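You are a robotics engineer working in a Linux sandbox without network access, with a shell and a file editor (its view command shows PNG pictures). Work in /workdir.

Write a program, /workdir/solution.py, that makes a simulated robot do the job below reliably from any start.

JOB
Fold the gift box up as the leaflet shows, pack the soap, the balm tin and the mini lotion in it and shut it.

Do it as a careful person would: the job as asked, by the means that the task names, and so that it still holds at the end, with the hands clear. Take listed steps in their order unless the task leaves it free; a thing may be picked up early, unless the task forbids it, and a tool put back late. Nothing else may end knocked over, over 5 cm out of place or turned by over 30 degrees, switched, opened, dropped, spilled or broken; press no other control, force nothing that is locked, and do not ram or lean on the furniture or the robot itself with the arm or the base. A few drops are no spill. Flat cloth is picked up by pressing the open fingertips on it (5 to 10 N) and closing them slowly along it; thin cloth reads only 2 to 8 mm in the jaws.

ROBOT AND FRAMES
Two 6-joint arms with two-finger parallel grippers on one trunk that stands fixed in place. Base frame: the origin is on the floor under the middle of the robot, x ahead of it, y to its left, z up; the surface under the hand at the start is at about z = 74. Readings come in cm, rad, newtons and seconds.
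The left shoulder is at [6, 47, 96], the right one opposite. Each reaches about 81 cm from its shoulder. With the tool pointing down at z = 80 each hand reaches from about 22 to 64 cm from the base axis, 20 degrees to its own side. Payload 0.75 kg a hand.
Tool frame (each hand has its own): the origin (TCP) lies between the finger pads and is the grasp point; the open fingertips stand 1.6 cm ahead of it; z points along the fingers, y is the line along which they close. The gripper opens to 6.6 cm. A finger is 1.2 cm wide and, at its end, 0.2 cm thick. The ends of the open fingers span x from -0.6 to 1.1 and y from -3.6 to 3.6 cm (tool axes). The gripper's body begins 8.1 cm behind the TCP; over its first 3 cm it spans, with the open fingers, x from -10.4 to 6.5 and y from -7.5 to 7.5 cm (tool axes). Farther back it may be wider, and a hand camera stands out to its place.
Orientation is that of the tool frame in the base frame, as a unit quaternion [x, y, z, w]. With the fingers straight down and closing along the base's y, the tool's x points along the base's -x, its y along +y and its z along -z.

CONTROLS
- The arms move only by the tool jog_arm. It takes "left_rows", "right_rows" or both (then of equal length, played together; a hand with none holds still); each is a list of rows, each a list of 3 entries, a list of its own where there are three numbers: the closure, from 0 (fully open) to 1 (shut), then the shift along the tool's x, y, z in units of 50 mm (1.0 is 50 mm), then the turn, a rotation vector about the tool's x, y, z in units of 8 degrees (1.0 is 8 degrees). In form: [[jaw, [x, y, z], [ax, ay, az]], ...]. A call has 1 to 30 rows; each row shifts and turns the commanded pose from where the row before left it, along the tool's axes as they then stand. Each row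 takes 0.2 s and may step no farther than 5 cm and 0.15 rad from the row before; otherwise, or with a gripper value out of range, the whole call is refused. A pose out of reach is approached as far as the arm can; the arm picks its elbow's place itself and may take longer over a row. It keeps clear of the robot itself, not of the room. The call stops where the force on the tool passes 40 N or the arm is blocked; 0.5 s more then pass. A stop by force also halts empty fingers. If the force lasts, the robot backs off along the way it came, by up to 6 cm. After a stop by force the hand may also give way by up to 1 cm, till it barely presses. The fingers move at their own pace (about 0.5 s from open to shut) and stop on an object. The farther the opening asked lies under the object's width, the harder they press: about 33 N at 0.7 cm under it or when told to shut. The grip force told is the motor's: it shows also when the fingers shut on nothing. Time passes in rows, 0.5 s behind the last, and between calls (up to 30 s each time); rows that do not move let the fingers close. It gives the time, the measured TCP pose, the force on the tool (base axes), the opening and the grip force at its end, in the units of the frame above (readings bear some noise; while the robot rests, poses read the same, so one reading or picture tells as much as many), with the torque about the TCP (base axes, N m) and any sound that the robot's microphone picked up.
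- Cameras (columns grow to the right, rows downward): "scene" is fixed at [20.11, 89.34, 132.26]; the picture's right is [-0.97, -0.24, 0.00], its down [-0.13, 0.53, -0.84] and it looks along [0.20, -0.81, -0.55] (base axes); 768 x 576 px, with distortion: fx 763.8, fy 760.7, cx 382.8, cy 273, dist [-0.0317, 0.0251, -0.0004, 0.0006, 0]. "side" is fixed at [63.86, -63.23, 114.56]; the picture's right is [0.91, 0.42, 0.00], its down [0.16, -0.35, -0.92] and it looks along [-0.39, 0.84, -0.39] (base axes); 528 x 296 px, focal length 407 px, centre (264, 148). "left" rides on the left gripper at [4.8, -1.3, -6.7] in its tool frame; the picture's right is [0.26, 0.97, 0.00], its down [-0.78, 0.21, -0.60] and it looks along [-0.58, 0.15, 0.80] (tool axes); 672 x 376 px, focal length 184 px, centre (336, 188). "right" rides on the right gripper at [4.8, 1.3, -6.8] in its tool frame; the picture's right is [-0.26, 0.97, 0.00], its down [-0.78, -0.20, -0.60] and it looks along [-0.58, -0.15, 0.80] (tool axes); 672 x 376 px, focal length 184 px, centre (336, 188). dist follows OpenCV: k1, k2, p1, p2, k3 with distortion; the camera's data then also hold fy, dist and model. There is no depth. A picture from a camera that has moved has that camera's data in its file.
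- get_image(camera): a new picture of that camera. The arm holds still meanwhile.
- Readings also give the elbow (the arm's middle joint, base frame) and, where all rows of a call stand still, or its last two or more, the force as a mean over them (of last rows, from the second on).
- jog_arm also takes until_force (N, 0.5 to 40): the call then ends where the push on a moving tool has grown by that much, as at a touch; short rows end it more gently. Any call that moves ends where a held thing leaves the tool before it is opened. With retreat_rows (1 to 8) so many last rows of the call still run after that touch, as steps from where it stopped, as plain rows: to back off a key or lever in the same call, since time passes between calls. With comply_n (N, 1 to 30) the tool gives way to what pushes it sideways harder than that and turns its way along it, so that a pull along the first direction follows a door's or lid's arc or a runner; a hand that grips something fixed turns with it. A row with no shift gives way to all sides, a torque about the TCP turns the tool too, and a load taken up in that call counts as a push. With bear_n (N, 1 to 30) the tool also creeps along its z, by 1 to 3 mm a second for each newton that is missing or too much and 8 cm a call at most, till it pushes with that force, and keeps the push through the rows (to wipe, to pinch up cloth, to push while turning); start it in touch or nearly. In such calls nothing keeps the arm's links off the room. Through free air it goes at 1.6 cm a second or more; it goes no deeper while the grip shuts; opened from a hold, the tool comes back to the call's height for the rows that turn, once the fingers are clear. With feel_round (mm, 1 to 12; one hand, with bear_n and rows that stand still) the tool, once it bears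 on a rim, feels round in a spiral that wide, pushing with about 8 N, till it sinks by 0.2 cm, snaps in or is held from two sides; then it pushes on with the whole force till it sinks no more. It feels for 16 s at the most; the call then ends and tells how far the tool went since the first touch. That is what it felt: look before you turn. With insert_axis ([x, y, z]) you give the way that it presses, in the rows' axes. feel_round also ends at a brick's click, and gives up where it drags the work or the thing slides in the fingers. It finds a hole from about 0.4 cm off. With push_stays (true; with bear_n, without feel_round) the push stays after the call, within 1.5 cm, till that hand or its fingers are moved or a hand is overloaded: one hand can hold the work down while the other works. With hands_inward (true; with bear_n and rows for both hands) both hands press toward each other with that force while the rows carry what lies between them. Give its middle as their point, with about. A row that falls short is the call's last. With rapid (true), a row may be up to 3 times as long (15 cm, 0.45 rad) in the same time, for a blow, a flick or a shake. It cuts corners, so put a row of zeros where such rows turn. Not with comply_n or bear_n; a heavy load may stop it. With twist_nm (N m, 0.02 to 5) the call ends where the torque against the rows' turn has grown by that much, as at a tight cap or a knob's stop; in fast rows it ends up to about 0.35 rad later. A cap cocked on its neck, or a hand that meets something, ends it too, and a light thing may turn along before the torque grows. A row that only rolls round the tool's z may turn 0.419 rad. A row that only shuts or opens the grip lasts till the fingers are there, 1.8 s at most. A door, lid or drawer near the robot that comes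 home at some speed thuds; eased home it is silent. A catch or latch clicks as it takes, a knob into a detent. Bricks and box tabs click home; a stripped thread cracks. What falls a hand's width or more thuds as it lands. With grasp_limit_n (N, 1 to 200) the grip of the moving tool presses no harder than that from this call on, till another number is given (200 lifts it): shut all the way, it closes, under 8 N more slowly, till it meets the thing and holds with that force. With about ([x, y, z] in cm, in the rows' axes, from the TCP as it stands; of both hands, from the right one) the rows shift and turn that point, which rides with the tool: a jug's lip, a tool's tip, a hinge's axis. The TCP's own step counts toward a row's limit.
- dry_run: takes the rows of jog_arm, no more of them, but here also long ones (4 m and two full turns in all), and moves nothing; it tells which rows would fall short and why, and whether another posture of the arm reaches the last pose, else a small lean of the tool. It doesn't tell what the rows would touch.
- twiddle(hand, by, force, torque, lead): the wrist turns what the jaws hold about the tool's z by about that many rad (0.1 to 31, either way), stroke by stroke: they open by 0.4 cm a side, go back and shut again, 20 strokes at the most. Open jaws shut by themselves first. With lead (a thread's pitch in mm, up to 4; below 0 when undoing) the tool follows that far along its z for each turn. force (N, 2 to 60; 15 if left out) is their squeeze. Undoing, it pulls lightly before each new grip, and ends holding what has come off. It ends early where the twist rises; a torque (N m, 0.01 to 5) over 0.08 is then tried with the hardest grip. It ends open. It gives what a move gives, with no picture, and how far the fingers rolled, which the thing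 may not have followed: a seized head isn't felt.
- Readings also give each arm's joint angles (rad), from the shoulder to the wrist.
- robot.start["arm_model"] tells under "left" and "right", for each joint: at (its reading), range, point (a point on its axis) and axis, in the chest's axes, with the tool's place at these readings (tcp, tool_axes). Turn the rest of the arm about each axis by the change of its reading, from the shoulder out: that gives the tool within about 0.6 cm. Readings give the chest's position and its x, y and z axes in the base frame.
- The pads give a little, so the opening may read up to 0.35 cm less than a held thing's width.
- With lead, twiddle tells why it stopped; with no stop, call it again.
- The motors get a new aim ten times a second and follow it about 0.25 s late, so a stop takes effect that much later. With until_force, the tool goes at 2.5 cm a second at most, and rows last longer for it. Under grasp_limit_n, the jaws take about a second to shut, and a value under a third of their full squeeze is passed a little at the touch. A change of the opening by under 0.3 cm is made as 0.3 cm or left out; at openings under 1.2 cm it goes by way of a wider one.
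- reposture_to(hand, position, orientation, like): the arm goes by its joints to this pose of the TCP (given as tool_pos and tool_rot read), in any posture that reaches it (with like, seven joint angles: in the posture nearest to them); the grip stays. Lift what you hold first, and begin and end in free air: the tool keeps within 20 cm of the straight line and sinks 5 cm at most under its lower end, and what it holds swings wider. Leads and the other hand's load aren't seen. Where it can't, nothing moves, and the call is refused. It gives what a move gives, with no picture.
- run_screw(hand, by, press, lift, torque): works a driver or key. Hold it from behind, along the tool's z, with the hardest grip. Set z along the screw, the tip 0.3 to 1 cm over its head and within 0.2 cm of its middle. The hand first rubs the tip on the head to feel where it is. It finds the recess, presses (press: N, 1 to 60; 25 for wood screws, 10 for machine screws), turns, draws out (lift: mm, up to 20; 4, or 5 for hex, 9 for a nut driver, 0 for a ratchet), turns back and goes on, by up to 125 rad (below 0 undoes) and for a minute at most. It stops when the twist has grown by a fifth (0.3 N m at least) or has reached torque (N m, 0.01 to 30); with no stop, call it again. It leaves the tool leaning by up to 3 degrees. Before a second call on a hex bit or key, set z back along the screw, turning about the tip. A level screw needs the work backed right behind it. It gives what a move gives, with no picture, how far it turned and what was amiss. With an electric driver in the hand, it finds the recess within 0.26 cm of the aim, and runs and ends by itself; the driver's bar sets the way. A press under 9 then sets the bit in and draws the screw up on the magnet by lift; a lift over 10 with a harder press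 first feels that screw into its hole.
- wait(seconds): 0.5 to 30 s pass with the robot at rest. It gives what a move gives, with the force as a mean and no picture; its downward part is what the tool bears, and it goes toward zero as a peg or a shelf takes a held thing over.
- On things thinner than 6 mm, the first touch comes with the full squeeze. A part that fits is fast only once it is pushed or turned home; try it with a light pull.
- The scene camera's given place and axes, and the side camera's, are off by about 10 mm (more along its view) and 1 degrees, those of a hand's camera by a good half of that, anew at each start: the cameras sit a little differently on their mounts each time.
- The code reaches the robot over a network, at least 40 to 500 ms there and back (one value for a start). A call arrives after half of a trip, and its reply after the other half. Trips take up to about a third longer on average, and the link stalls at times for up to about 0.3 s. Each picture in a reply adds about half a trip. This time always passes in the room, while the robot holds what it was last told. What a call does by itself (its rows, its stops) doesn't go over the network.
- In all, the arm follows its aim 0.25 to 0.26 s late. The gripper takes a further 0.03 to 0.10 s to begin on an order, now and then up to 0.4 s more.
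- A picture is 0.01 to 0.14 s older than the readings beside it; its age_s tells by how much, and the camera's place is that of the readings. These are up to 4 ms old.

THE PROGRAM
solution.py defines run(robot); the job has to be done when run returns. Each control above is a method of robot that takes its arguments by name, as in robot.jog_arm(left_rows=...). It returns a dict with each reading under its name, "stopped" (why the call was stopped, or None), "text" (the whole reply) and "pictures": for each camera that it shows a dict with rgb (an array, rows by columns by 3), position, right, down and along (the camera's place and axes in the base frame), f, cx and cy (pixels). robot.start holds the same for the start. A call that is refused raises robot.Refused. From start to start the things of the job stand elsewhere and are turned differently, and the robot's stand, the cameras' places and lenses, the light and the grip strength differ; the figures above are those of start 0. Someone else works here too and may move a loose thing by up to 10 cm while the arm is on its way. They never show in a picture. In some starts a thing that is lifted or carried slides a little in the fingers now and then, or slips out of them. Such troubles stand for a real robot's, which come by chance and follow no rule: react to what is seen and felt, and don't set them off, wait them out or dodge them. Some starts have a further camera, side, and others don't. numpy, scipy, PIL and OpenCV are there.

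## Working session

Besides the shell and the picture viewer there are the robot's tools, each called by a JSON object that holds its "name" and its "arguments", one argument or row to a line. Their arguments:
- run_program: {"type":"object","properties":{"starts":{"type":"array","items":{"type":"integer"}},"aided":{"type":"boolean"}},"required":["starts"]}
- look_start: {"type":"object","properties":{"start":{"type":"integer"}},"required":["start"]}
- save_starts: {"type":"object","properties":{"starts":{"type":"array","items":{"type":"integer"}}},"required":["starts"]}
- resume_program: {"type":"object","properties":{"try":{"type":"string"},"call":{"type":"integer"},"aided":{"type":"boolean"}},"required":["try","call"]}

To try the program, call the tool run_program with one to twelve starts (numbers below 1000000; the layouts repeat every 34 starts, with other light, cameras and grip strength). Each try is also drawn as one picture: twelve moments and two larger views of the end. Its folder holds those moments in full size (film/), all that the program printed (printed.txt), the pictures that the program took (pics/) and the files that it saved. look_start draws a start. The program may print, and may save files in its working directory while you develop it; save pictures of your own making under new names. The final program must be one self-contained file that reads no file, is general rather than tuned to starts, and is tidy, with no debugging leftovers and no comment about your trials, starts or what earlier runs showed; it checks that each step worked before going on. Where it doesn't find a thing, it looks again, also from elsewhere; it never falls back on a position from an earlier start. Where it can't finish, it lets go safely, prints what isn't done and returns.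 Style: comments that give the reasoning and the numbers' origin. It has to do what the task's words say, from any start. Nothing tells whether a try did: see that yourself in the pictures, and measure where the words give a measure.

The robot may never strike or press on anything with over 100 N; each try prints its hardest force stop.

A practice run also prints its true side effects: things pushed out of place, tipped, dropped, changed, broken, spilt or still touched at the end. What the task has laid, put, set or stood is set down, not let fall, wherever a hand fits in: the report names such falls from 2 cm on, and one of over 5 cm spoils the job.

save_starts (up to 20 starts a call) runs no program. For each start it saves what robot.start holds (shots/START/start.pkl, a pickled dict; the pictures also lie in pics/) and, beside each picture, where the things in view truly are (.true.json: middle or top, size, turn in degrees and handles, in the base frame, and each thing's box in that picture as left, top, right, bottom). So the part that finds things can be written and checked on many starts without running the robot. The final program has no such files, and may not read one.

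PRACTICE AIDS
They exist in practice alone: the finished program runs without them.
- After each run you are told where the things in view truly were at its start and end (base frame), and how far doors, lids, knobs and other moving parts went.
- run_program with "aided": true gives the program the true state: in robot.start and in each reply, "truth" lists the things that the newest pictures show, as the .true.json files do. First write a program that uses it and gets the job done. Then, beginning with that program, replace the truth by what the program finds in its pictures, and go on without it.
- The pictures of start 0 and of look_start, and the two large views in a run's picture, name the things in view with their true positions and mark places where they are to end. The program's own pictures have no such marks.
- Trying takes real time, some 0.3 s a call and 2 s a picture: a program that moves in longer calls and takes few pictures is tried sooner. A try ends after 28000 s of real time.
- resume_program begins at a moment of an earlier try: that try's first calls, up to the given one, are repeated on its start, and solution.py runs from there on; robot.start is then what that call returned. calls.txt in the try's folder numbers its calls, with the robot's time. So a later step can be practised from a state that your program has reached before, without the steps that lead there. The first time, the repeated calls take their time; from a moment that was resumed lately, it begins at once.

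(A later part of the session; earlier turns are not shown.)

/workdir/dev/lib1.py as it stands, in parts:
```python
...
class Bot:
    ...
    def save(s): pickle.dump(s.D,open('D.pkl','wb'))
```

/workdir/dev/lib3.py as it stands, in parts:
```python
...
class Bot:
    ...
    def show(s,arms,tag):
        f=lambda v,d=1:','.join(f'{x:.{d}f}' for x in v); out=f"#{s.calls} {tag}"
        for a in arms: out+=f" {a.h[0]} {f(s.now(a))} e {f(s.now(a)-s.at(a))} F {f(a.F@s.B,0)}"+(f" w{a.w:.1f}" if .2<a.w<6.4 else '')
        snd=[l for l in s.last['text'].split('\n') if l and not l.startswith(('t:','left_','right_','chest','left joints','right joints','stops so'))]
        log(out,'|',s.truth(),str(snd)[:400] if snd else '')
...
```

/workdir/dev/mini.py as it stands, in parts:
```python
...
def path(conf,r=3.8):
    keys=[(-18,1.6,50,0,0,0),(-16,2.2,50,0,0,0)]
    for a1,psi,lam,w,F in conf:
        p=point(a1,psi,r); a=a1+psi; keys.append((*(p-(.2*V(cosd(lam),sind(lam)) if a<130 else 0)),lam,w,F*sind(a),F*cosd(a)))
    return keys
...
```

View /workdir/runs/129_start1031/film.png

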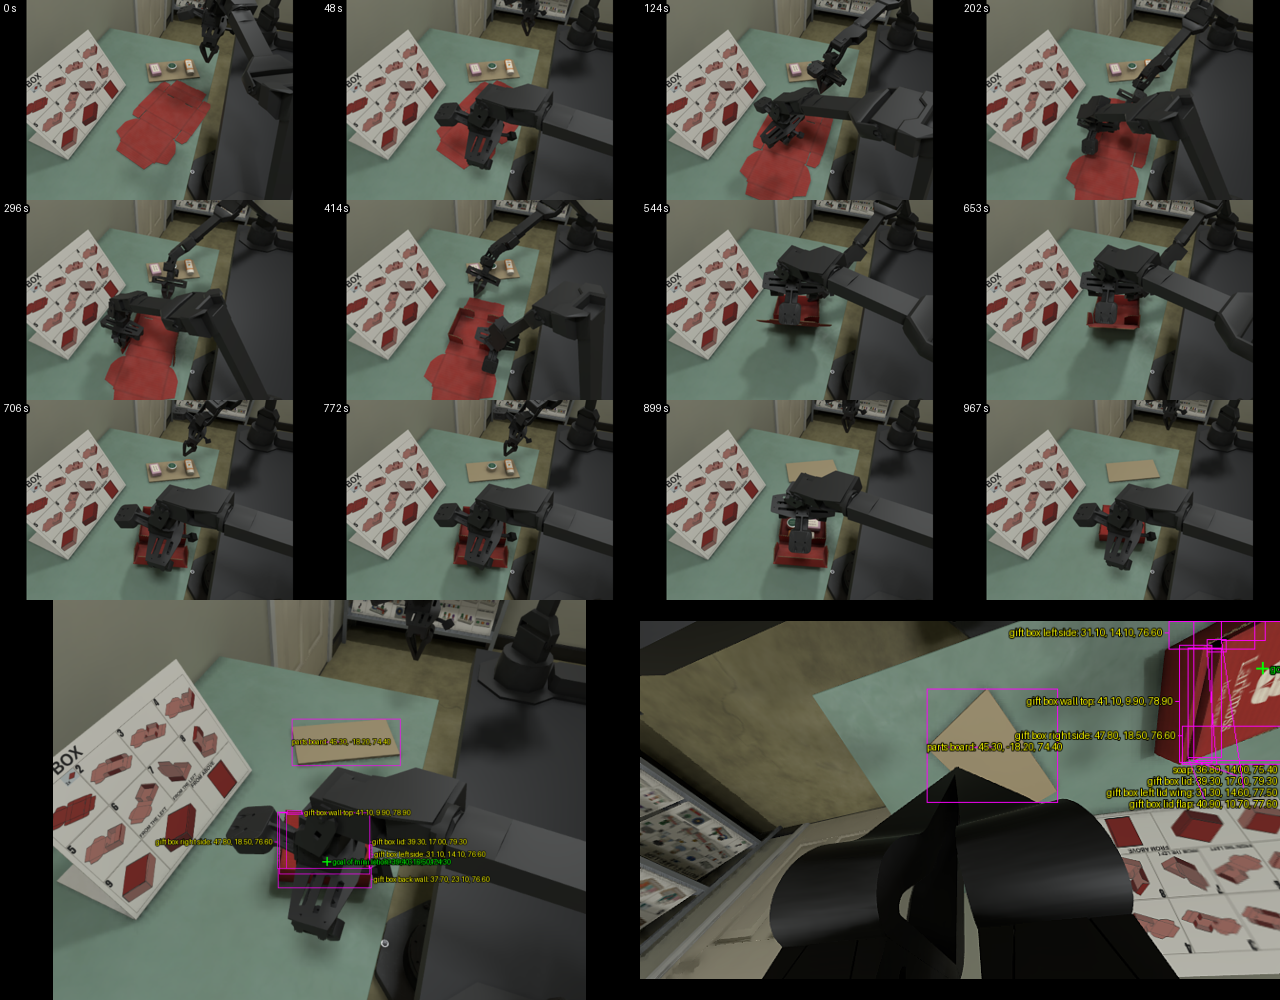

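```bash
cd /workdir && cp solution.py dev/solution_0925_final.py && for d in runs/129_start*; do echo "$d: $(grep -c . $d/calls.txt) calls; repostures: $(grep -n reposture $d/calls.txt | cut -d: -f1 | tr '\n' ' '); printed: $(cat $d/printed.txt | tr '\n' '|')"; done; ls runs/129_start1031 runs/129_start1031/film
```

```text
runs/129_start1025: 385 calls; repostures: 1 3 ; printed: The box is folded, packed and shut.|
runs/129_start1026: 439 calls; repostures: 1 3 358 361 ; printed: The box is folded, packed and shut.|
runs/129_start1027: 380 calls; repostures: 1 3 ; printed: The box is folded, packed and shut.|
runs/129_start1028: 380 calls; repostures: 1 3 ; printed: The box is folded, packed and shut.|
runs/129_start1029: 416 calls; repostures: 1 3 ; printed: The box is folded, packed and shut.|
runs/129_start1030: 396 calls; repostures: 1 3 ; printed: The box is folded, packed and shut.|
runs/129_start1031: 404 calls; repostures: 1 3 ; printed: The box is folded, packed and shut.|
runs/129_start1032: 373 calls; repostures: 1 3 ; printed: The box is folded, packed and shut.|
runs/129_start1033: 424 calls; repostures: 1 3 311 314 ; printed: The box is folded, packed and shut.|
runs/129_start1034: 379 calls; repostures: 1 3 ; printed: The box is folded, packed and shut.|
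runs/129_start1039: 458 calls; repostures: 1 3 262 265 379 382 ; printed: The box is folded, packed and shut.|
runs/129_start1049: 412 calls; repostures: 1 3 ; printed: The box is folded, packed and shut.|
runs/129_start1031:
calls.txt
film
film.png
pics
printed.txt
solution.py

runs/129_start1031/film:
00_0s.png
01_48s.png
02_124s.png
03_202s.png
04_296s.png
05_414s.png
06_544s.png
07_653s.png
08_706s.png
09_772s.png
10_899s.png
11_967s.png
```

```bash
cd /workdir && cat dev/q/sheet.py; ls runs/129_start1031/pics | tail -8; python3 - <<'E'
import glob,os
from PIL import Image,ImageDraw
ds=sorted(glob.glob('runs/129_start*'))
W,H=448,251
sheet=Image.new('RGB',(W*3,H*4))
for i,d in enumerate(ds):
    ps=sorted(glob.glob(d+'/pics/*.png'))
    print(d,[os.path.basename(p) for p in ps[-3:]])
    im=Image.open(ps[-1]).convert('RGB').resize((W,H))
    ImageDraw.Draw(im).text((4,4),d[-4:]+' '+os.path.basename(ps[-1]),fill=(255,255,0))
    sheet.paste(im,(i%3*W,i//3*H))
sheet.save('/tmp/show.png')
E
for s in 1026:345,366 1033:298,318 1039:250,268 1039:366,386; do n=${s%%:*}; r=${s##*:}; echo == $n; sed -n "${r}p" runs/129_start$n/calls.txt | cut -c1-150; done
```

```text
"""sheet.py RUNDIR name name ... -> /tmp/show.png"""
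import sys,cv2,numpy as np
d=sys.argv[1]; ims=[]
for n in sys.argv[2:]:
    im=cv2.imread(f'{d}/pics/{n}.png')
    im=cv2.resize(im,(640,360)) if 'scene' not in n else cv2.resize(im[130:490,60:700],(640,360))
    cv2.putText(im,n,(5,20),0,0.7,(0,255,255),2); ims.append(im)
while len(ims)%2: ims.append(ims[0]*0)
cv2.imwrite('/tmp/show.png',np.vstack([np.hstack(ims[i:i+2]) for i in range(0,len(ims),2)]))
414_scene.json
414_scene.png
415_left.json
415_left.png
436_scene.json
436_scene.png
437_left.json
437_left.png
runs/129_start1025 ['397_left.png', '419_scene.png', '420_left.png']
runs/129_start1026 ['448_left.png', '469_scene.png', '470_left.png']
runs/129_start1027 ['390_left.png', '411_scene.png', '412_left.png']
runs/129_start1028 ['387_left.png', '409_scene.png', '410_left.png']
runs/129_start1029 ['427_left.png', '448_scene.png', '449_left.png']
runs/129_start1030 ['408_left.png', '429_scene.png', '430_left.png']
runs/129_start1031 ['415_left.png', '436_scene.png', '437_left.png']
runs/129_start1032 ['383_left.png', '404_scene.png', '405_left.png']
runs/129_start1033 ['437_left.png', '458_scene.png', '459_left.png']
runs/129_start1034 ['391_left.png', '412_scene.png', '413_left.png']
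runs/129_start1039 ['468_left.png', '489_scene.png', '490_left.png']
runs/129_start1049 ['423_left.png', '444_scene.png', '445_left.png']
== 1026
345 721.7 s jog_arm
346 721.8 s get_image
347 724.8 s jog_arm
348 727.8 s jog_arm
349 728.6 s jog_arm
350 728.7 s get_image
351 729.5 s get_image
352 729.7 s get_image
353 731.3 s jog_arm
354 732.1 s jog_arm
355 734.2 s jog_arm
356 735.4 s jog_arm
357 736.8 s jog_arm
358 737.6 s reposture_to
359 739.0 s jog_arm
360 741.8 s jog_arm
361 742.6 s reposture_to
362 748.6 s jog_arm
363 748.7 s get_image
364 748.8 s get_image
365 750.5 s jog_arm
366 757.1 s jog_arm
== 1033
298 781.3 s get_image
299 783.7 s jog_arm
300 784.1 s get_image
301 786.1 s jog_arm
302 786.5 s get_image
303 790.4 s jog_arm
304 791.5 s jog_arm
305 792.0 s get_image
306 794.2 s jog_arm
307 795.3 s jog_arm
308 797.1 s jog_arm
309 798.6 s jog_arm
310 800.4 s jog_arm
311 801.5 s reposture_to
312 803.2 s jog_arm
313 805.8 s jog_arm
314 806.9 s reposture_to
315 810.5 s jog_arm
316 810.9 s get_image
317 811.6 s get_image
318 815.5 s jog_arm
== 1039
250 619.8 s get_image
251 621.2 s jog_arm
252 621.5 s get_image
253 627.2 s jog_arm
254 628.1 s jog_arm
255 628.4 s get_image
256 630.4 s jog_arm
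257 631.4 s jog_arm
258 633.0 s jog_arm
259 636.6 s jog_arm
260 638.0 s jog_arm
261 639.5 s jog_arm
262 640.4 s reposture_to
263 641.9 s jog_arm
264 644.0 s jog_arm
265 644.9 s reposture_to
266 648.3 s jog_arm
267 648.5 s get_image
268 648.8 s get_image
== 1039
366 820.8 s jog_arm
367 821.0 s get_image
368 822.4 s jog_arm
369 822.6 s get_image
370 828.1 s jog_arm
371 829.0 s jog_arm
372 829.2 s get_image
373 831.6 s jog_arm
374 832.5 s jog_arm
375 834.2 s jog_arm
376 837.1 s jog_arm
377 838.4 s jog_arm
378 839.9 s jog_arm
379 840.8 s reposture_to
380 842.4 s jog_arm
381 844.5 s jog_arm
382 845.4 s reposture_to
383 848.7 s jog_arm
384 848.9 s get_image
385 849.2 s get_image
386 854.4 s jog_arm
```

View /tmp/show.png

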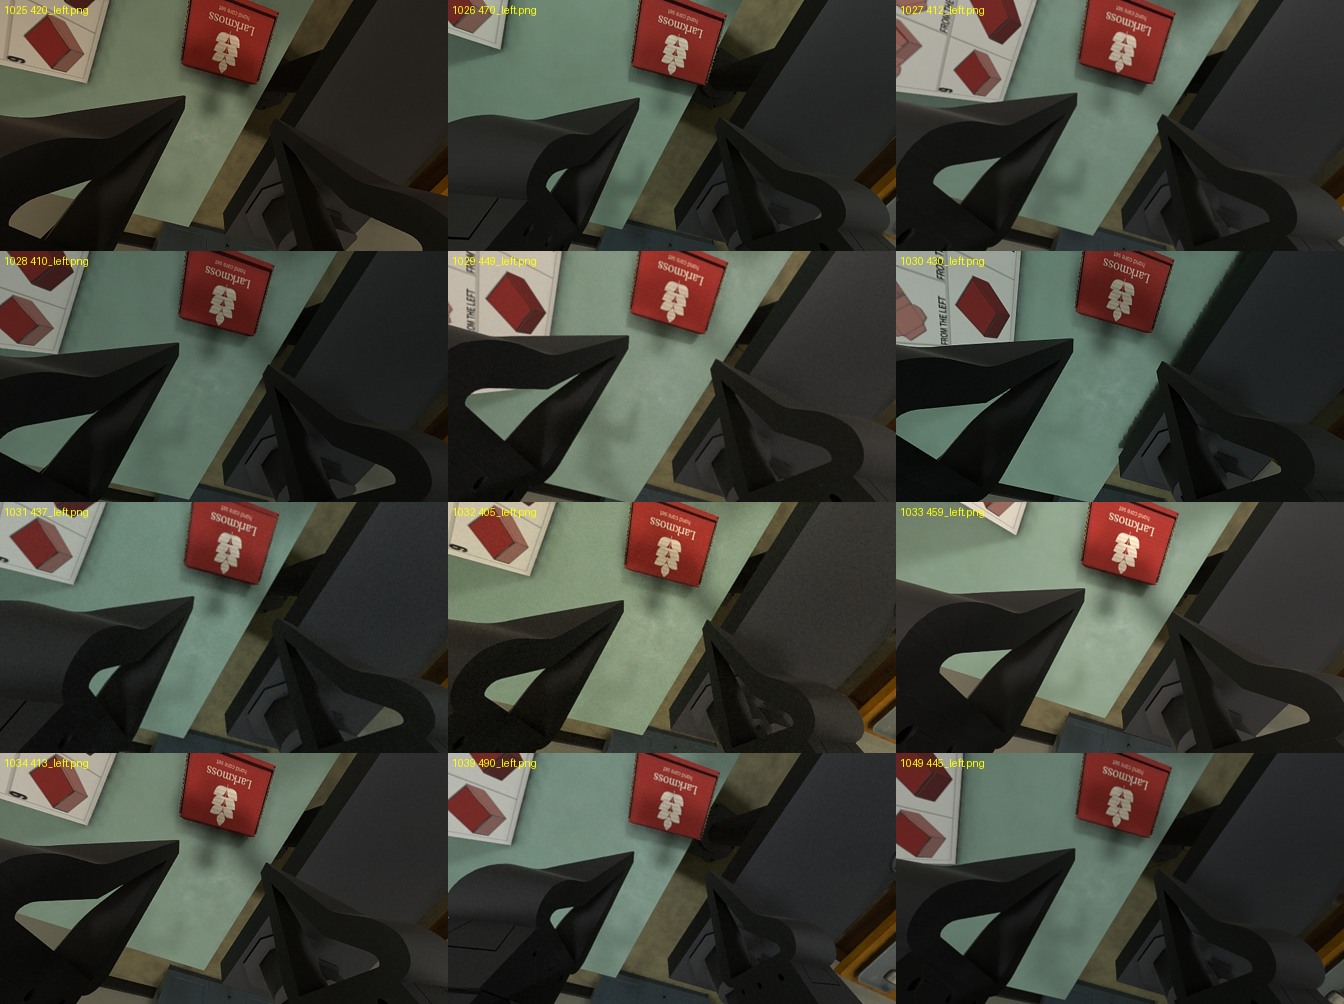

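```bash
cd /workdir && for s in 1026 1033 1039; do echo == $s; ls runs/129_start$s/pics | grep png | awk -F_ '$1>=255' | tr '\n' ' '; echo; done; sed -n '/^def grasp/,$p' src/5_job.py
```

```text
== 1026
264_scene.png 265_left.png 268_scene.png 269_left.png 278_scene.png 279_left.png 283_scene.png 284_left.png 287_right.png 289_scene.png 291_right.png 293_right.png 296_right.png 304_right.png 310_left.png 311_scene.png 312_left.png 320_scene.png 321_left.png 322_left.png 325_right.png 327_scene.png 329_right.png 331_right.png 334_right.png 342_right.png 346_left.png 347_scene.png 348_left.png 356_scene.png 357_left.png 358_left.png 361_right.png 363_scene.png 365_right.png 367_right.png 370_right.png 378_right.png 382_left.png 383_scene.png 384_left.png 395_scene.png 396_left.png 399_left.png 401_left.png 404_right.png 406_right.png 408_scene.png 410_scene.png 412_right.png 414_right.png 417_right.png 425_right.png 430_left.png 431_scene.png 432_left.png 440_scene.png 441_left.png 442_left.png 444_left.png 447_scene.png 448_left.png 469_scene.png 470_left.png 
== 1033
258_scene.png 259_left.png 271_scene.png 272_left.png 275_scene.png 276_left.png 285_scene.png 286_left.png 290_scene.png 291_left.png 294_right.png 296_scene.png 298_right.png 300_right.png 303_right.png 311_right.png 317_left.png 318_scene.png 319_left.png 327_scene.png 328_left.png 329_left.png 332_right.png 334_scene.png 336_right.png 338_right.png 341_right.png 352_scene.png 353_left.png 357_right.png 359_right.png 361_scene.png 363_scene.png 365_right.png 367_right.png 370_right.png 378_right.png 382_left.png 383_scene.png 384_left.png 392_scene.png 393_left.png 394_left.png 397_right.png 399_scene.png 401_right.png 403_right.png 406_right.png 414_right.png 419_left.png 420_scene.png 421_left.png 429_scene.png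 430_left.png 431_left.png 433_left.png 436_scene.png 437_left.png 458_scene.png 459_left.png 
== 1039
256_scene.png 257_left.png 260_scene.png 261_left.png 270_scene.png 271_left.png 275_scene.png 276_left.png 279_right.png 281_scene.png 283_right.png 285_right.png 288_right.png 300_scene.png 301_left.png 304_left.png 307_right.png 309_right.png 311_scene.png 313_scene.png 315_right.png 317_right.png 320_right.png 323_right.png 325_scene.png 327_right.png 329_right.png 332_right.png 340_right.png 345_left.png 346_scene.png 347_left.png 355_scene.png 356_left.png 357_left.png 360_right.png 362_scene.png 364_right.png 366_right.png 369_right.png 377_right.png 381_left.png 382_scene.png 383_left.png 391_scene.png 392_left.png 393_left.png 396_right.png 398_scene.png 400_right.png 402_right.png 405_right.png 417_scene.png 418_left.png 421_left.png 424_right.png 426_right.png 428_scene.png 430_scene.png 432_right.png 434_right.png 437_right.png 445_right.png 450_left.png 451_scene.png 452_left.png 460_scene.png 461_left.png 462_left.png 464_left.png 467_scene.png 468_left.png 489_scene.png 490_left.png 
```

```bash
cd /workdir && python3 - <<'E'
import cv2,numpy as np
rows=[('1033',['341_right','352_scene','359_right']),('1039',['288_right','300_scene','309_right']),('1039',['405_right','417_scene','426_right']),('1026',['384_left','395_scene','399_left'])]
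out=[]
for s,ns in rows:
    r=[]
    for n in ns:
        im=cv2.imread(f'runs/129_start{s}/pics/{n}.png')
        im=cv2.resize(im,(500,281)) if 'scene' not in n else cv2.resize(im[130:490,60:700],(500,281))
        cv2.putText(im,s+' '+n,(5,20),0,0.6,(0,255,255),2); r.append(im)
    out.append(np.hstack(r))
cv2.imwrite('/tmp/show.png',np.vstack(out))
E
cat src/5_job.py
```

```text
# ---------------------------------------------------------------------------------------- packing and shutting

class Job(Folder):
    # Side by side, each with its length along X. They leave room for a finger beside each, and keep 1 cm from the
    # side walls and the front wall, where the wings and the flap come down.
    PLACES = {'soap': (-3.2, -1.4), 'tin': (4.4, -1.4), 'lotion': (0.5, 3.85)}
    STAND = (39, 17.5, 15)          # the box's place and heading, which leave bare table before it
    RELAY = V(35, 1.5, TABLE)       # where the hands pass things on if it is free: before the box, in reach of both
    GRIP = 0.7      # height of the fingertips over what a thing lies on
    # For things at the end of the reach, the mildest first: the hand's lean along the thing (less on the side of its
    # big camera) and across it; a skew of the jaws, which turn the thing as they shut; a shift toward its near end.
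    GRIPS = sorted(itertools.product(range(-40, 33, 8), range(-12, 13, 6), range(-36, 37, 12), (0, 0.25, 0.5)),
                   key=lambda grip: np.abs(grip) @ (1, 3, 1.5, 60))

    def sweep(self, arm, y, leans):
        """Pictures of the table round y. The fingers leave only a strip of the view free, so the hand pans outward."""
        self.up(arm, 21)
        for outward in leans:
            arm.travel(V(38, y, 95), lean(-outward, 0, -EX), TIP, OPEN)
            self.go(settle=True)
            yield self.picture(arm.hand)

    def views(self, point):
        """Pictures of one place from both hands, each leaning toward its shoulder, and from the scene camera."""
        cams = []
        for arm, other, leans in ((self.left, self.right, (5, 30)), (self.right, self.left, (15, 35))):
            self.park(other, 19)
            way = unit((SHOULDER[arm.hand] - point) * (1, 1, 0))
            for R in (frame(-EZ * cosd(angle) - way * sind(angle), way) for angle in leans):
                if arm.reaches(point - 23 * R[:, 2], R):
                    self.up(arm, 19)
                    arm.travel(point - 23 * R[:, 2], R, TIP, OPEN)
                    self.go(settle=True)
                    cams.append(self.picture(arm.hand))
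        self.park(self.right)
        return cams + [self.picture('scene')]

    def read_labels(self, name):
        """The point under a thing that lies label up, and its heading, looked for from place to place; or None."""
        for arm, y in ((self.right, -8), (self.left, 14), (self.right, -28), (self.left, 34)):
            self.park(self.left if arm is self.right else self.right)
            for cam in self.sweep(arm, y, (20, 0, 38)):
                if found := find_lying(cam, name, V(44, y), 26):
                    return found
            if found := find_lying(self.picture('scene'), name, V(44, 0), 40):
                return found
        return None

    def search(self, name, places):
        """A thing's middle and axes, however it lies, where it shows best of these places; or None."""
        sure = 0.25 if name == 'tin' else 0.6       # see find_body
        best = (0.6 * sure,)
        for point in (V(x, y, TABLE) for x, y in places):
            cams = self.views(point)
            body = find_body(cams, name, self.world.poses(self.world.x), point, 10)
            best = max(best, body, key=lambda body: body[0])
            if best[0] > sure:
                break
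            # Near the leaflet the colours tell little; a label that two views put in one place lies flat there.
            labels = filter(None, (find_lying(cam, name, point, 10) for cam in cams))
            for (under, yaw), (again, _) in itertools.combinations(labels, 2):
                if norm(under - again) < 0.6:
                    return under + EZ * GOODS[name][0][2] / 2, rz(yaw)
        return best[1:] or None

    def locate(self, name):
        """The point under a thing and its heading. One that stands on edge is first laid flat."""
        for _ in range(5):
            body = name in self.last_known and self.search(name, [self.last_known.pop(name)[:2]])
            if not body and (found := self.read_labels(name)):
                return found
            body = body or self.search(name, itertools.product((34, 49), (17, 0, -17, 34)))
            if not body:
                raise Stuck(f'the {name} is not to be seen')
            middle, axes = body
            if abs(axes[2, 2]) > cosd(45):      # let go at that slant, it falls flat by itself
                under = V(*middle[:2], max(TABLE, middle[2] - GOODS[name][0][2] / 2))
                return under, math.degrees(math.atan2(axes[1, 0], axes[0, 0]))
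            self.shove(name, middle, axes, 2)
        raise Stuck(f'the {name} does not lie flat')

    def inside(self, point, margin=0):
        x, y, _ = self.local(point)
        return abs(x) < HALF_X + margin and abs(y) < HALF_Y + margin

    def leeway(self, point, way):
        """How far it is from a point to a wall, going this way: 9 at most. Between its ears the back is open."""
        steps = np.arange(0, 9, 0.1)
        x, y, _ = self.local(point + steps[:, None] * way).T
        hollow = (abs(x) < 8.5) & (y > -6.15) & ((y < 6.4) | (abs(x) < 2.6))
        return steps[(abs(x) < 8.8) & (y > -7.05) & (y < 6.7) & ~hollow].min(initial=9)

    def hemmed_in(self, name, under, R):
        """Whether a wall is in the way of the open fingers, whose outer faces slope by 23 degrees."""
        need = GOODS[name][0][1] / 2 + 0.4 + math.tan(math.radians(23)) * max(0, TABLE + FRONT - 1.3 - under[2])
        return any(self.leeway(under + x * R[:, 0], y * R[:, 1]) < need for x in (-0.9, 0.9) for y in (-1, 1))

    def holds(self, name, under, R):
        """Grips that no wall hinders, the planned one first. In the box they go along a thing, or round the tin."""
        length, width, _ = GOODS[name][0]
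        shares = sorted(np.linspace(-1, 1, 13), key=abs) if self.inside(under) else [0]
        holds = [(under + 0.4 * u * (length - width) * R[:, 0], rz(90 * u * (name == 'tin')) @ R) for u in shares]
        return [hold for hold in holds if not self.hemmed_in(name, *hold)]

    @staticmethod
    def crowding(cam, name, under, R):
        """In tenths, how much of the room for the fingers is not the floor's red in a close picture."""
        _, width, height = GOODS[name][0]
        room = V(*((x, side * (width / 2 + y), -height)
                   for x in (-0.9, -0.3, 0.3, 0.9) for y in (0.4, 0.7, 1) for side in (1, -1)))
        pixels = project(cam, under + room @ R.T)[None].astype(np.float32)
        return round(10 - 10 * is_red(cv2.remap(cam['tone'], pixels, None, cv2.INTER_LINEAR)).mean())

    def shove(self, name, middle, axes, k):
        """Push a thing along its axis k, by its upper edge, so that it comes off a wall or falls flat."""
        way = unit(axes[:, k] * (1, 1, 0))
        way = max(way, -way, key=lambda w: self.leeway(middle, w) + 0.01 * w @ (self.RELAY - middle))
        body = skin(name)[0] @ axes.T
        depth, top = -(body @ way).min(), middle[2] + body[:, 2].max()
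        gap = self.leeway(middle, -way) - depth
        if gap >= 2:                                # the shut fingers push, their leading face upright
            opening, leans, behind, sink, push = 0, (-15, 0), depth + 0.9, 1.1, 3
        elif top > TABLE + 4.4:                     # as high as the wall: a finger on its top draws it over
            opening, leans, behind, sink, push = 0, (0, -15), -0.4, 0, 3.5
        elif gap > 0.9 and self.inside(middle):     # a push would take the box along, so the jaws spread the gap
            opening, leans, behind, sink, push = 0, (20, 10), depth + gap - 0.5, 0.9, 1
        else:                                       # astride the wall, one finger wedges down between the two
            opening, leans, behind, sink, push = OPEN, (8, 0, -10), depth + gap, 1.3, 3
        start = V(*middle[:2], top - sink) - behind * way
        stances = [(arm, frame(-EZ * cosd(angle) - way * sind(angle), side * np.cross(EZ, way)))
                   for angle in leans for arm in self.arms for side in (1, -1)]
        arm, R = next(((arm, R) for arm, R in stances
                       if all(arm.reaches(start + (along - opening / 2) * way, R) for along in (0, push))),
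                      (self.right, self.B @ self.reaching(self.right, self.local(start))))
        self.park(self.right if arm is self.left else self.left)
        above = V(*start[:2], max(top + 0.5, TABLE + 4.2))      # if it can, the finger meets the wall from the side
        self.over(arm, self.local(above + 0.5 * way), self.B.T @ R, TIP + EY * np.sign(R[:, 1] @ way) * opening / 2,
                  opening, 12)
        self.to(arm, self.local(above), n=2)
        self.to(arm, self.local(start), force=-3 * EZ, step=0.6)
        self.to(arm, self.local(start + push * way), force=-3 * EZ, opening=opening or 2 * (push == 1), n=6)
        self.up(arm, 10)
        self.go()
        self.last_known[name] = middle + 3 * way
        self.look_at_lid()

    def turn_lengthwise(self, name, under, yaw):
        """Far out, the hand has to lean, and can then grip only what points toward the shoulder.

        A fingertip pushes the thing's farther end outward; it pivots a fifth of its length short of its middle.
        """
        arm, (length, width, _) = self.right, GOODS[name][0]
        outward, along = unit((under - SHOULDER['right']) * (1, 1, 0)), rz(yaw) @ EX
        along *= np.sign(along @ outward)
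        sense = np.sign(np.cross(along, outward)[2])
        lever = (0.7 * length - 1) * along - (width / 2 + 1) * rz(90 * sense) @ along + 0.8 * EZ
        path = [self.local(under - 0.2 * length * along + rz(sense * angle) @ lever) for angle in range(0, 51, 10)]
        path = [(point, R) for point in path for R in [self.reaching(arm, point)]
                if arm.reaches(self.base(point), self.B @ R)]
        if name == 'tin' or along @ outward > cosd(25) or len(path) < 3:
            raise Stuck(f'the {name} is out of reach')
        self.over(arm, *path[0], lowest_tip(path[0][1]), 0)
        for pose in (*path[1:], path[-2]):
            self.to(arm, *pose, n=2)
        self.up(arm)
        self.go()

    def lies_packed(self, name, under, yaw):
        """On the floor, and clear of where the wings and the flap come down."""
        length, width, _ = GOODS[name][0]
        c, s = abs(cosd(yaw - self.world.yaw)), abs(sind(yaw - self.world.yaw))
        half = V(length, width) / 2 if name == 'tin' else V(length * c + width * s, length * s + width * c) / 2
        middle = self.local(under)[:2]
        return under[2] < TABLE + 1 and all(middle - half > (-7.9, -5.4)) and all(middle + half < (7.9, 6.8))

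    def bare_spot(self):
        """Bare table that both hands reach, with as much room round it as a thing and the open fingers need."""
        cams = [self.picture('scene'), *self.sweep(self.right, -2, (0, 20))]
        views = [top_view(cam, cam['tone'], V(38, 0, TABLE), 22, 0.5) for cam in cams]
        bare = np.any([is_table(cv2.blur(tone, (3, 3))) for tone, _ in views], 0)
        cells = views[0][1]
        if tin := find_lying(cams[1], 'tin', self.RELAY, 15):       # it is as green as the table
            bare &= np.linalg.norm(cells - tin[0], axis=2) > 3
        room = cv2.distanceTransform(bare.astype(np.uint8), cv2.DIST_L2, 5) * 0.5
        left, right = (np.linalg.norm((cells - shoulder)[..., :2], axis=2) for shoulder in SHOULDER.values())
        # The left hand has to stand upright there, and both have to keep off the robot's own platform.
        barred = (left > 57) | (right > 62) | (cells[..., 0] < 30)
        score = np.minimum(room, 6) - 0.05 * np.linalg.norm(cells - self.RELAY, axis=2) - 9 * barred
        return cells.reshape(-1, 3)[score.argmax()]

    def plan(self, arm, name, under, yaw, goal):
        """The mildest grip that reaches the thing and the goal: its point, the hand's orientation at each; or None."""
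        def reaches(point, R):
            return arm.reaches(point + self.GRIP * EZ, R) and arm.reaches(point + 7 * EZ, R)

        def bearing(point):
            return math.degrees(math.atan2(*(point - SHOULDER[arm.hand])[1::-1]))

        def twist(point, R):
            return abs(arm.solve(point + self.GRIP * EZ, R)[5])

        into_box, (length, width, _), axis = goal[2] > TABLE, GOODS[name][0], rz(yaw) @ EX
        inward = axis * np.sign(axis @ (SHOULDER[arm.hand] - under))
        for along, across, skew, shift in self.GRIPS[:1] if into_box else self.GRIPS:
            # Skewed jaws need more opening, and near an end one of them would miss the thing.
            if (width + 1.2 * abs(sind(skew))) / cosd(skew) > OPEN - 1 or shift * abs(skew) > 10:
                continue
            point, pairs = under + shift * (length - width) * inward, []
            for heading in range(0, 360, 30) if name == 'tin' else (yaw, yaw + 180):
                pick = rz(heading + skew) @ rot(EX, across) @ rot(EY, along) @ DOWN
                puts = ([self.B @ DOWN, self.B @ rz(180) @ DOWN] if into_box
                        else [rz(bearing(goal) - bearing(under)) @ pick])
                pairs += [(pick, put) for put in puts if reaches(point, pick) and reaches(goal, put)]
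            if pairs:
                return point, *min(pairs, key=lambda pair: (self.hemmed_in(name, point, pair[0]),
                                                            twist(point, pair[0]) + twist(goal, pair[1])))
        return None

    def spot(self, cam, name, under):
        """Find a thing that lies flat where it is expected, by its label or else by its colours; or near by."""
        found = find_good(cam, name, under, 1.2, 0.65)
        if not found:
            mean, middle, axes = find_body([cam], name, self.world.poses(self.world.x), under, 2, level=True)
            if mean > 0.4:
                found = V(*middle[:2], under[2]), math.degrees(math.atan2(axes[1, 0], axes[0, 0]))
        found = found or find_lying(cam, name, under, 12)
        if found:
            self.last_known[name] = found[0]
        return found

    def lower(self, arm, point, R):
        """Down to the point. Friction alone may keep the hand 0.7 too high; by more, a finger has landed."""
        self.over(arm, self.local(point), self.B.T @ R, TIP, None, 0)
        if self.at(arm, measured=True)[2] > self.local(point)[2] + 1:
            raise Bumped('something is in the way')

    def bring(self, arm, point, R, height):
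        """Gently over at this height, and on down without a halt: a thing may slip out at any time."""
        self.up(arm, height)
        arm.travel(V(*point[:2], TABLE + height), R, pace=0.5)
        self.lower(arm, point + 0.5 * EZ, R)

    def set_down(self, arm, point):
        self.to(arm, self.local(point), force=-2 * EZ)
        self.go()
        self.to(arm, opening=arm.width + 0.9, n=3)
        self.up(arm, 10)
        self.go()

    def check_box(self):
        """The box is still where it was. If it doesn't show, the left hand rises for a look and comes back."""
        was, (p, R) = self.origin, self.left.pose(self.left.meant)
        hidden = not self.glance(1, 3, {})
        if hidden:
            self.look_at_lid()
        if norm(self.origin - was) > 1.5:
            raise Bumped('the box has moved')
        if hidden:
            self.over(self.left, self.local(p + R @ TIP), self.B.T @ R, z=12)

    @staticmethod
    def check_grip(arm, name):
        if not -0.7 < arm.width - GOODS[name][0][1] < 1.2:
            raise Bumped(f'the {name} is not in the hand')

    def grasp(self, arm, name, point, R):
        """Take a thing across its width. Tells whether the fingers got down beside it."""
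        # The hand turns and gets in line while still over everything. Near the walls it opens no more than it must.
        arm.travel(point + 5.5 * EZ, R, TIP, GOODS[name][0][1] + 0.9 if self.inside(point, 4) else OPEN)
        try:
            self.lower(arm, point, R)
        except Bumped:
            self.let_go()
            return False
        self.to(arm, opening=0, n=4)
        self.go()
        self.check_grip(arm, name)
        return True

    def carry(self, arm, name, under, goal, pick, put):
        """Pick a thing up and set it down at goal; after a mishap, where it came from. Tells whether it went."""
        grip = EZ * max(self.GRIP, 0.2 + abs(pick[2, 1]) * OPEN / 2 + abs(pick[2, 0]) * 0.6)
        if not self.grasp(arm, name, under + grip, pick):
            return False
        # As low as clears the walls, which are 5.1 high, or the other things; so a slip is only a short fall.
        height = self.at(arm, measured=True)[2] + (5.8 if self.inside(under) or self.inside(goal) else 3.8)
        try:
            self.bring(arm, goal + grip, put, height)
            self.check_grip(arm, name)
            self.set_down(arm, goal + grip)
        except Bumped:
            if arm.opening == 0 and arm.width > 2:
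                arm.restart(arm.sent)
                self.bring(arm, under + grip, pick, height)
                self.set_down(arm, under + grip)
            raise
        finally:
            self.last_known[name] = self.base(self.at(arm, measured=True))
        return True

    def move_good(self, arm, name, cam, under, yaw, goal, point, pick, put):
        """Carry a thing by its freest grip, and see where it then lies. If the fingers find no room, push it along."""
        holds = [hold for hold in self.holds(name, point, pick) if arm.reaches(*hold)] or [(point, pick)]
        point, pick = min(holds, key=lambda hold: self.crowding(cam, name, *hold))
        if arm is self.left:
            self.check_box()
        if not self.carry(arm, name, point, goal + put @ pick.T @ (point - under), pick, put):
            self.shove(name, under + EZ * GOODS[name][0][2] / 2, rz(yaw), 0)
            return None
        if arm is self.left:
            self.check_box()
        return self.spot(self.picture(arm.hand), name, goal)

    def advance(self, name, found):
        """Bring a thing one stage on. Gives where it is then seen, and whether it was set down in the box.

        Only the right hand reaches the board and only the left one stands upright over the box, so they relay.
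        What has fallen into the box, or lies amiss there, is taken out and packed anew.
        """
        left, right = self.arms
        goal = self.base((*self.PLACES[name], CARD))
        arm = left if self.plan(left, name, *found, goal) else right
        boxing = arm is left and not self.inside(found[0])
        if not boxing:
            self.park(left)
            goal = self.bare_spot()
        if arm is left:
            self.park(right)
        for _ in range(3):
            was, plan = found[0], self.plan(arm, name, *found, goal)
            if not plan:
                if arm is right:
                    self.turn_lengthwise(name, *found)
                return self.spot(self.picture(arm.hand), name, was), False
            point, pick, _ = plan
            if not self.holds(name, point, pick):
                self.shove(name, was + EZ * GOODS[name][0][2] / 2, self.B if name == 'tin' else rz(found[1]), 1)
                return None, False
            self.over(arm, self.local(point + 6.2 * EZ), self.B.T @ pick, TIP, OPEN)        # for a close look
            cam = self.picture(arm.hand)
            found = self.spot(cam, name, was)
            if not found:
                break
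            plan = self.plan(arm, name, *found, goal)
            if plan and norm((found[0] - was)[:2]) < 1.5:
                return self.move_good(arm, name, cam, *found, goal, *plan), boxing
        return found, False

    def pack_good(self, name):
        found = None
        for _ in range(14):
            try:
                self.stand_box(*self.STAND)
                found, boxed = self.advance(name, found or self.locate(name))
                if boxed and found and self.lies_packed(name, *found):
                    return
            except Bumped:
                found = None
                self.let_go()
                self.look_at_lid()

    def pack(self):
        """All three are looked at in the end; if one isn't in, those that lie off their places are packed anew."""
        astray = list(GOODS)
        for _ in range(3):
            for name in astray:
                self.pack_good(name)
            self.up(self.left)
            self.left.travel(self.base((0, 2, 14)), self.B @ rz(90) @ DOWN, TIP, OPEN)
            self.go(settle=True)
            cam = self.picture('left')
            found = {name: self.spot(cam, name, self.base((*self.PLACES[name], CARD))) for name in GOODS}
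            missing = [name for name in GOODS if not (found[name] and self.lies_packed(name, *found[name]))]
            if not missing:
                return
            astray = [name for name in GOODS
                      if name in missing or norm(self.local(found[name][0])[:2] - self.PLACES[name]) > 1]
        raise Stuck(f'the {missing[0]} is not in the box')

    # ---- shutting. Angles are the lid's against the table: 0 is wide open, 180 shut.

    @staticmethod
    def on_lid(angle, radius, gap=0, bent=0):
        """A point over the lid's outside. The back wall rises with the lid till it meets its ears, at 87."""
        return (V(0, HALF_Y, CARD / 2) + rot(EX, min(angle - bent, 87)) @ EY * BACK
                + rot(EX, angle) @ V(0, radius, -CARD / 2 - gap))

    def lid_push(self, angle, start=45, back=0, bent=0):
        """The left hand's front finger on the lid, ever nearer its crease, which leaves room for the right hand.

        A lid that is bent already would fold on before the back wall rises, and land its wings on the ears:
        that one is pushed close to its crease till the wall is up.
        """
        radius = np.interp(angle - bent, *(((80, 92), (2, 5.3)) if bent else ((50, 145), (11.5, 5.3))))
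        R = rot(EX, -np.interp(angle, (50, 90, 150, 168), (52, 44, 44, 38))) @ DOWN
        push = np.interp(angle - start, (0, 45), (0, 20)) / max(radius, 5.3)
        return dict(point=self.on_lid(angle, radius, 0, bent), R=R, tip=TIP - EY * np.sign(R[1, 1]) * 3.5,
                    force=rot(EX, angle) @ EZ * push - EY * back)

    def push_flap(self, lid, heading, force, gap=0, n=2):
        """The right fingertip on the flap, as far out as the front wall lets it.

        It pushes toward the lid's crease, so that the lid is neither drawn shut nor open.
        """
        edge, Q = self.on_lid(lid, LID, -CARD / 2), rot(EX, heading)
        point = edge + Q @ V(0, min(2.9, edge[2] - 6.3), -CARD / 2 - gap)
        self.to(self.right, point, tip=TIP - EX * np.interp(heading, (215, 235), (0, 0.6)),
                force=force * unit(self.on_lid(lid, 0) - point), n=n)

    LID_HAND = lean(-10, -45)       # the right hand, leaning out of the lid's way
    LID_CREASES = ('back_wall', 'lid', 'flap')
    # Their angles when shut, ajar, sprung open late with the flap bent back or not, and sprung open early.
    LID_RESTS = ((87, 92, 88), (87, 77, 88), (52, 54, 25), (52, 48, 60), (48, 25, 60), (42, 0, 60))

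    def lower_lid(self):
        """The left hand brings the lid over till the wings dip in, while the right one holds the box back."""
        left, right = self.arms
        (_, along, normal), start, bent = self.lid(), self.lid_angle(), self.world.angle('lid')
        bent *= bent > 25
        first = self.lid_push(start, start, bent=bent)
        self.over(left, first['point'] + 4.5 * along - 2.5 * normal, first['R'], first['tip'], OPEN, 21)
        self.to(left, first['point'] - 2 * normal)
        self.go(settle=True)
        self.over(right, (0, -6.55, 5.8), self.LID_HAND, lowest_tip(self.LID_HAND), 0)
        self.to(right, (0, -6.55, 4.95), force=-18 * EZ)
        self.go()
        for share in np.linspace(0, 1, 13):
            self.to(left, **self.lid_push(start + (max(144, bent + 92) - start) * share, start, bent=bent), n=2)
            self.to(right, force=(0, np.interp(share, (0, 0.45, 0.75, 1), (1, 5, 5, 1)), -18), n=2)
        self.go()
        self.to(right)
        self.to(right, (0, -6.55, 6), n=2)      # straight up, or it draws the box along
        self.to(right, (0, -10, 7), n=3)
        self.go()

    def tuck_flap(self, start):
        """The flap rests too far out to clear the front wall, so it is held past square while the lid goes down.

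        The left hand's rear finger then stands behind the back wall and takes the push.
        """
        left, right = self.arms
        heading = start + self.world.angle('flap')
        self.to(left, **self.lid_push(start), n=5)
        self.to(right, (0, -11, 11))
        self.go(settle=True)
        self.push_flap(start, heading, 0, gap=1.2, n=None)
        self.go(settle=True)
        for share in np.linspace(0, 1, 6):
            self.push_flap(start, heading + (262 - heading) * share, 7 * share)
            self.to(left, **self.lid_push(start, back=4 * share), n=2)
        self.go()
        for angle in np.linspace(start, 166, 5)[1:]:        # at 163 the flap's edge passes the wall's top
            self.push_flap(angle, np.interp(angle, (150, 162), (262, 270)), 8, n=3)
            self.to(left, **self.lid_push(angle, back=5), n=3)
        # The pushed flap props the lid up by some degrees, so the push eases and the lid sinks before the finger goes.
        self.push_flap(166, 270, 3, n=6)
        self.to(left, **self.lid_push(171, back=3), n=3)
        self.go()
        self.to(right, (0, -8, 8))
        self.to(left, **self.lid_push(171), n=3)
        self.to(right, (0, -7.5, 10))
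        self.to(right, self.on_lid(170, 11.3, 1.2), tip=lowest_tip(self.LID_HAND))
        self.go()
        self.to(right, self.on_lid(170, 11.3))
        self.go()
        self.to(left, self.at(left) + (0, 1, 1.5), n=4)

    def press_lid(self):
        """Nothing stops the lid at the rim, so it is pressed only till it is level. Tells whether it got there."""
        right, level = self.right, self.on_lid(180, 11.5)
        for force in (1, 3, 5):
            self.to(right, level, force=-force * EZ, n=6)
            self.go()
            above = self.at(right, measured=True)[2] - level[2]
            if above < 0.35 or above > 2.8:     # so high, the flap stands on the wall
                break
        if above < 0.6:
            self.robot.wait(seconds=5)
        self.up(right, 12)
        self.up(self.left, 14)
        self.go()
        return above < 0.6

    def lid_angle(self):
        return self.world.angle('back_wall') + self.world.angle('lid')

    def shut(self):
        level = False

        def act():
            nonlocal level
            if self.lid_angle() < 90:
                self.stand_box(*self.STAND)
            level, start = False, self.lid_angle()
            self.doubts = {self.LID_CREASES: self.LID_RESTS, 'back_wall': between(32, 88), 'lid': between(0, 96),
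                           'flap': between(14, 94)}     # a flap that lands on the wall is bent back
            if start < 140:
                self.lower_lid()
            else:
                R = rot(EX, -40) @ DOWN
                self.over(self.left, self.on_lid(150, 5.3) + (0, 1, 1), R, TIP - EY * np.sign(R[1, 1]) * 3.5, OPEN, 14)
                self.over(self.right, (0, -11, 11), self.LID_HAND, TIP, 0, 11)
            self.tuck_flap(np.clip(start, 150, 163))
            level = self.press_lid()
            self.expect(self.LID_CREASES, self.LID_RESTS[0 if level else 1], 3)
            self.park(self.right)
            self.look_at_lid()

        self.park(self.right)
        self.look_at_lid()
        # The finger tells that the lid got level, the pictures that it stayed: from above, only to about 15 degrees.
        self.repeat('the lid is not shut', 4, lambda: level and self.lid_angle() > 165, act)

    def clear(self):
        self.park(self.left, 22)
        self.park(self.right)

    STEPS = ('survey', 'place_blank', 'raise_sides', 'fold_ears', 'crease_front', 'roll_front', 'raise_back',
             'fold_lid_tabs', 'pack', 'shut', 'clear')


def run(robot):
    job = Job(robot)
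    for k, step in enumerate(job.STEPS):
        try:
            getattr(job, step)()
        except Exception as trouble:        # whatever it is, the hands must not stay on the box
            with contextlib.suppress(robot.Refused):
                job.let_go()
            print(f'Stopped: {trouble}. Not done: {", ".join(job.STEPS[k:]).replace("_", " ")}.')
            return
    print('The box is folded, packed and shut.')
```

View /tmp/show.png

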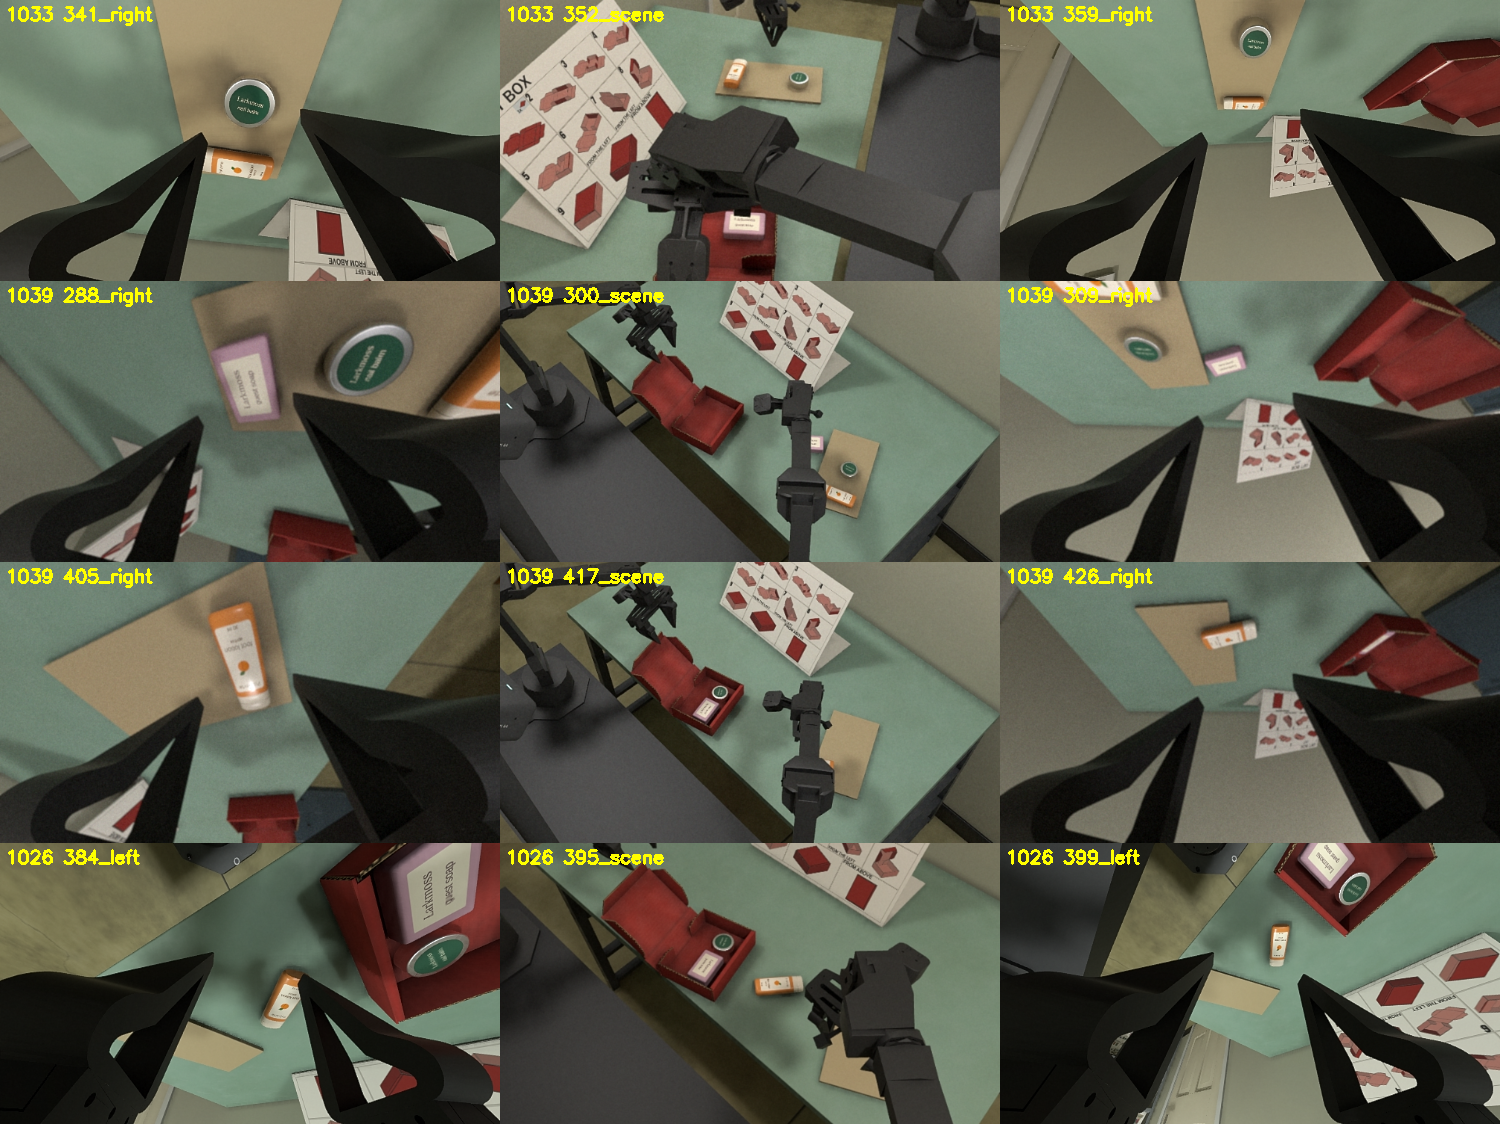

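```bash
cd /workdir && cmp solution.py dev/solution_0925_final.py && (python3 -m pyflakes solution.py 2>&1 | head); sed -n 1,75p solution.py; echo ...; grep -n -i -E "\b(run|runs|tried|trial|trials|seen in|earlier|measured in|practice|aided|tuned|TODO|FIXME)\b" solution.py; grep -n "print(" solution.py; grep -n -E "^(import|from) " solution.py
```

```text
python3.13: No module named pyflakes
"""Fold the gift box as its leaflet shows, pack the soap, the tin and the lotion, and shut the lid.

Units are cm, N and degrees; joint angles are in rad. Most moves are given in the box frame: origin on the table
under the middle of the box's floor, X along the front wall away from the robot, Y toward the lid, Z up.

Three facts shape the work:
- The hands are read some degrees off, so both arms are first calibrated against the blank's known outline.
- A crease gives elastically for about 12 degrees and then keeps only 0.55 to 0.6 of the angle it was held at,
  so whatever is to stand square is bent to about 145 degrees and held there for a while.
- The card is light and slides, so one hand holds it while the other folds.
"""
import contextlib
import itertools
import math

import cv2
import numpy as np
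from scipy.ndimage import uniform_filter
from scipy.spatial import ConvexHull
from scipy.spatial.transform import Rotation

TABLE = 74.0            # height of the table, from the task
BOARD = TABLE + 0.8     # top of the board that the goods lie on
EX, EY, EZ = np.eye(3)


class Stuck(Exception):
    """A step can't be done."""


class Bumped(Exception):
    """A move was cut short: by force, by a slip, or at the end of an arm's reach."""


# ---------------------------------------------------------------------------------------------- geometry

def V(*numbers):
    return np.array(numbers, float)


def norm(v):
    return float(np.linalg.norm(v))


def unit(v):
    return np.asarray(v, float) / norm(v)


def cosd(angle):
    return math.cos(math.radians(angle))


def sind(angle):
    return math.sin(math.radians(angle))


def between(low, high):
    """Angles to try for a crease: close enough together for the edge fit to take over."""
    return range(low, high + 1, 4)


def turn(rotvec):
    return cv2.Rodrigues(np.asarray(rotvec, float))[0]


def rot(axis, angle):
    return turn(unit(axis) * math.radians(angle))


def rz(angle):
    return rot(EZ, angle)


def frame(z, x):
    """The tool orientation whose fingers point along z and whose x lies nearest to the given one."""
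...
865:        """Where a point of the tool is meant to be once the queued rows have run, or where it is now."""
1423:        """Raise the front wall, then turn the strip in over the ears; turned in earlier, it would land before them."""
2124:def run(robot):
2132:            print(f'Stopped: {trouble}. Not done: {", ".join(job.STEPS[k:]).replace("_", " ")}.')
2134:    print('The box is folded, packed and shut.')
12:import contextlib
13:import itertools
14:import math
16:import cv2
17:import numpy as np
18:from scipy.ndimage import uniform_filter
19:from scipy.spatial import ConvexHull
20:from scipy.spatial.transform import Rotation
```

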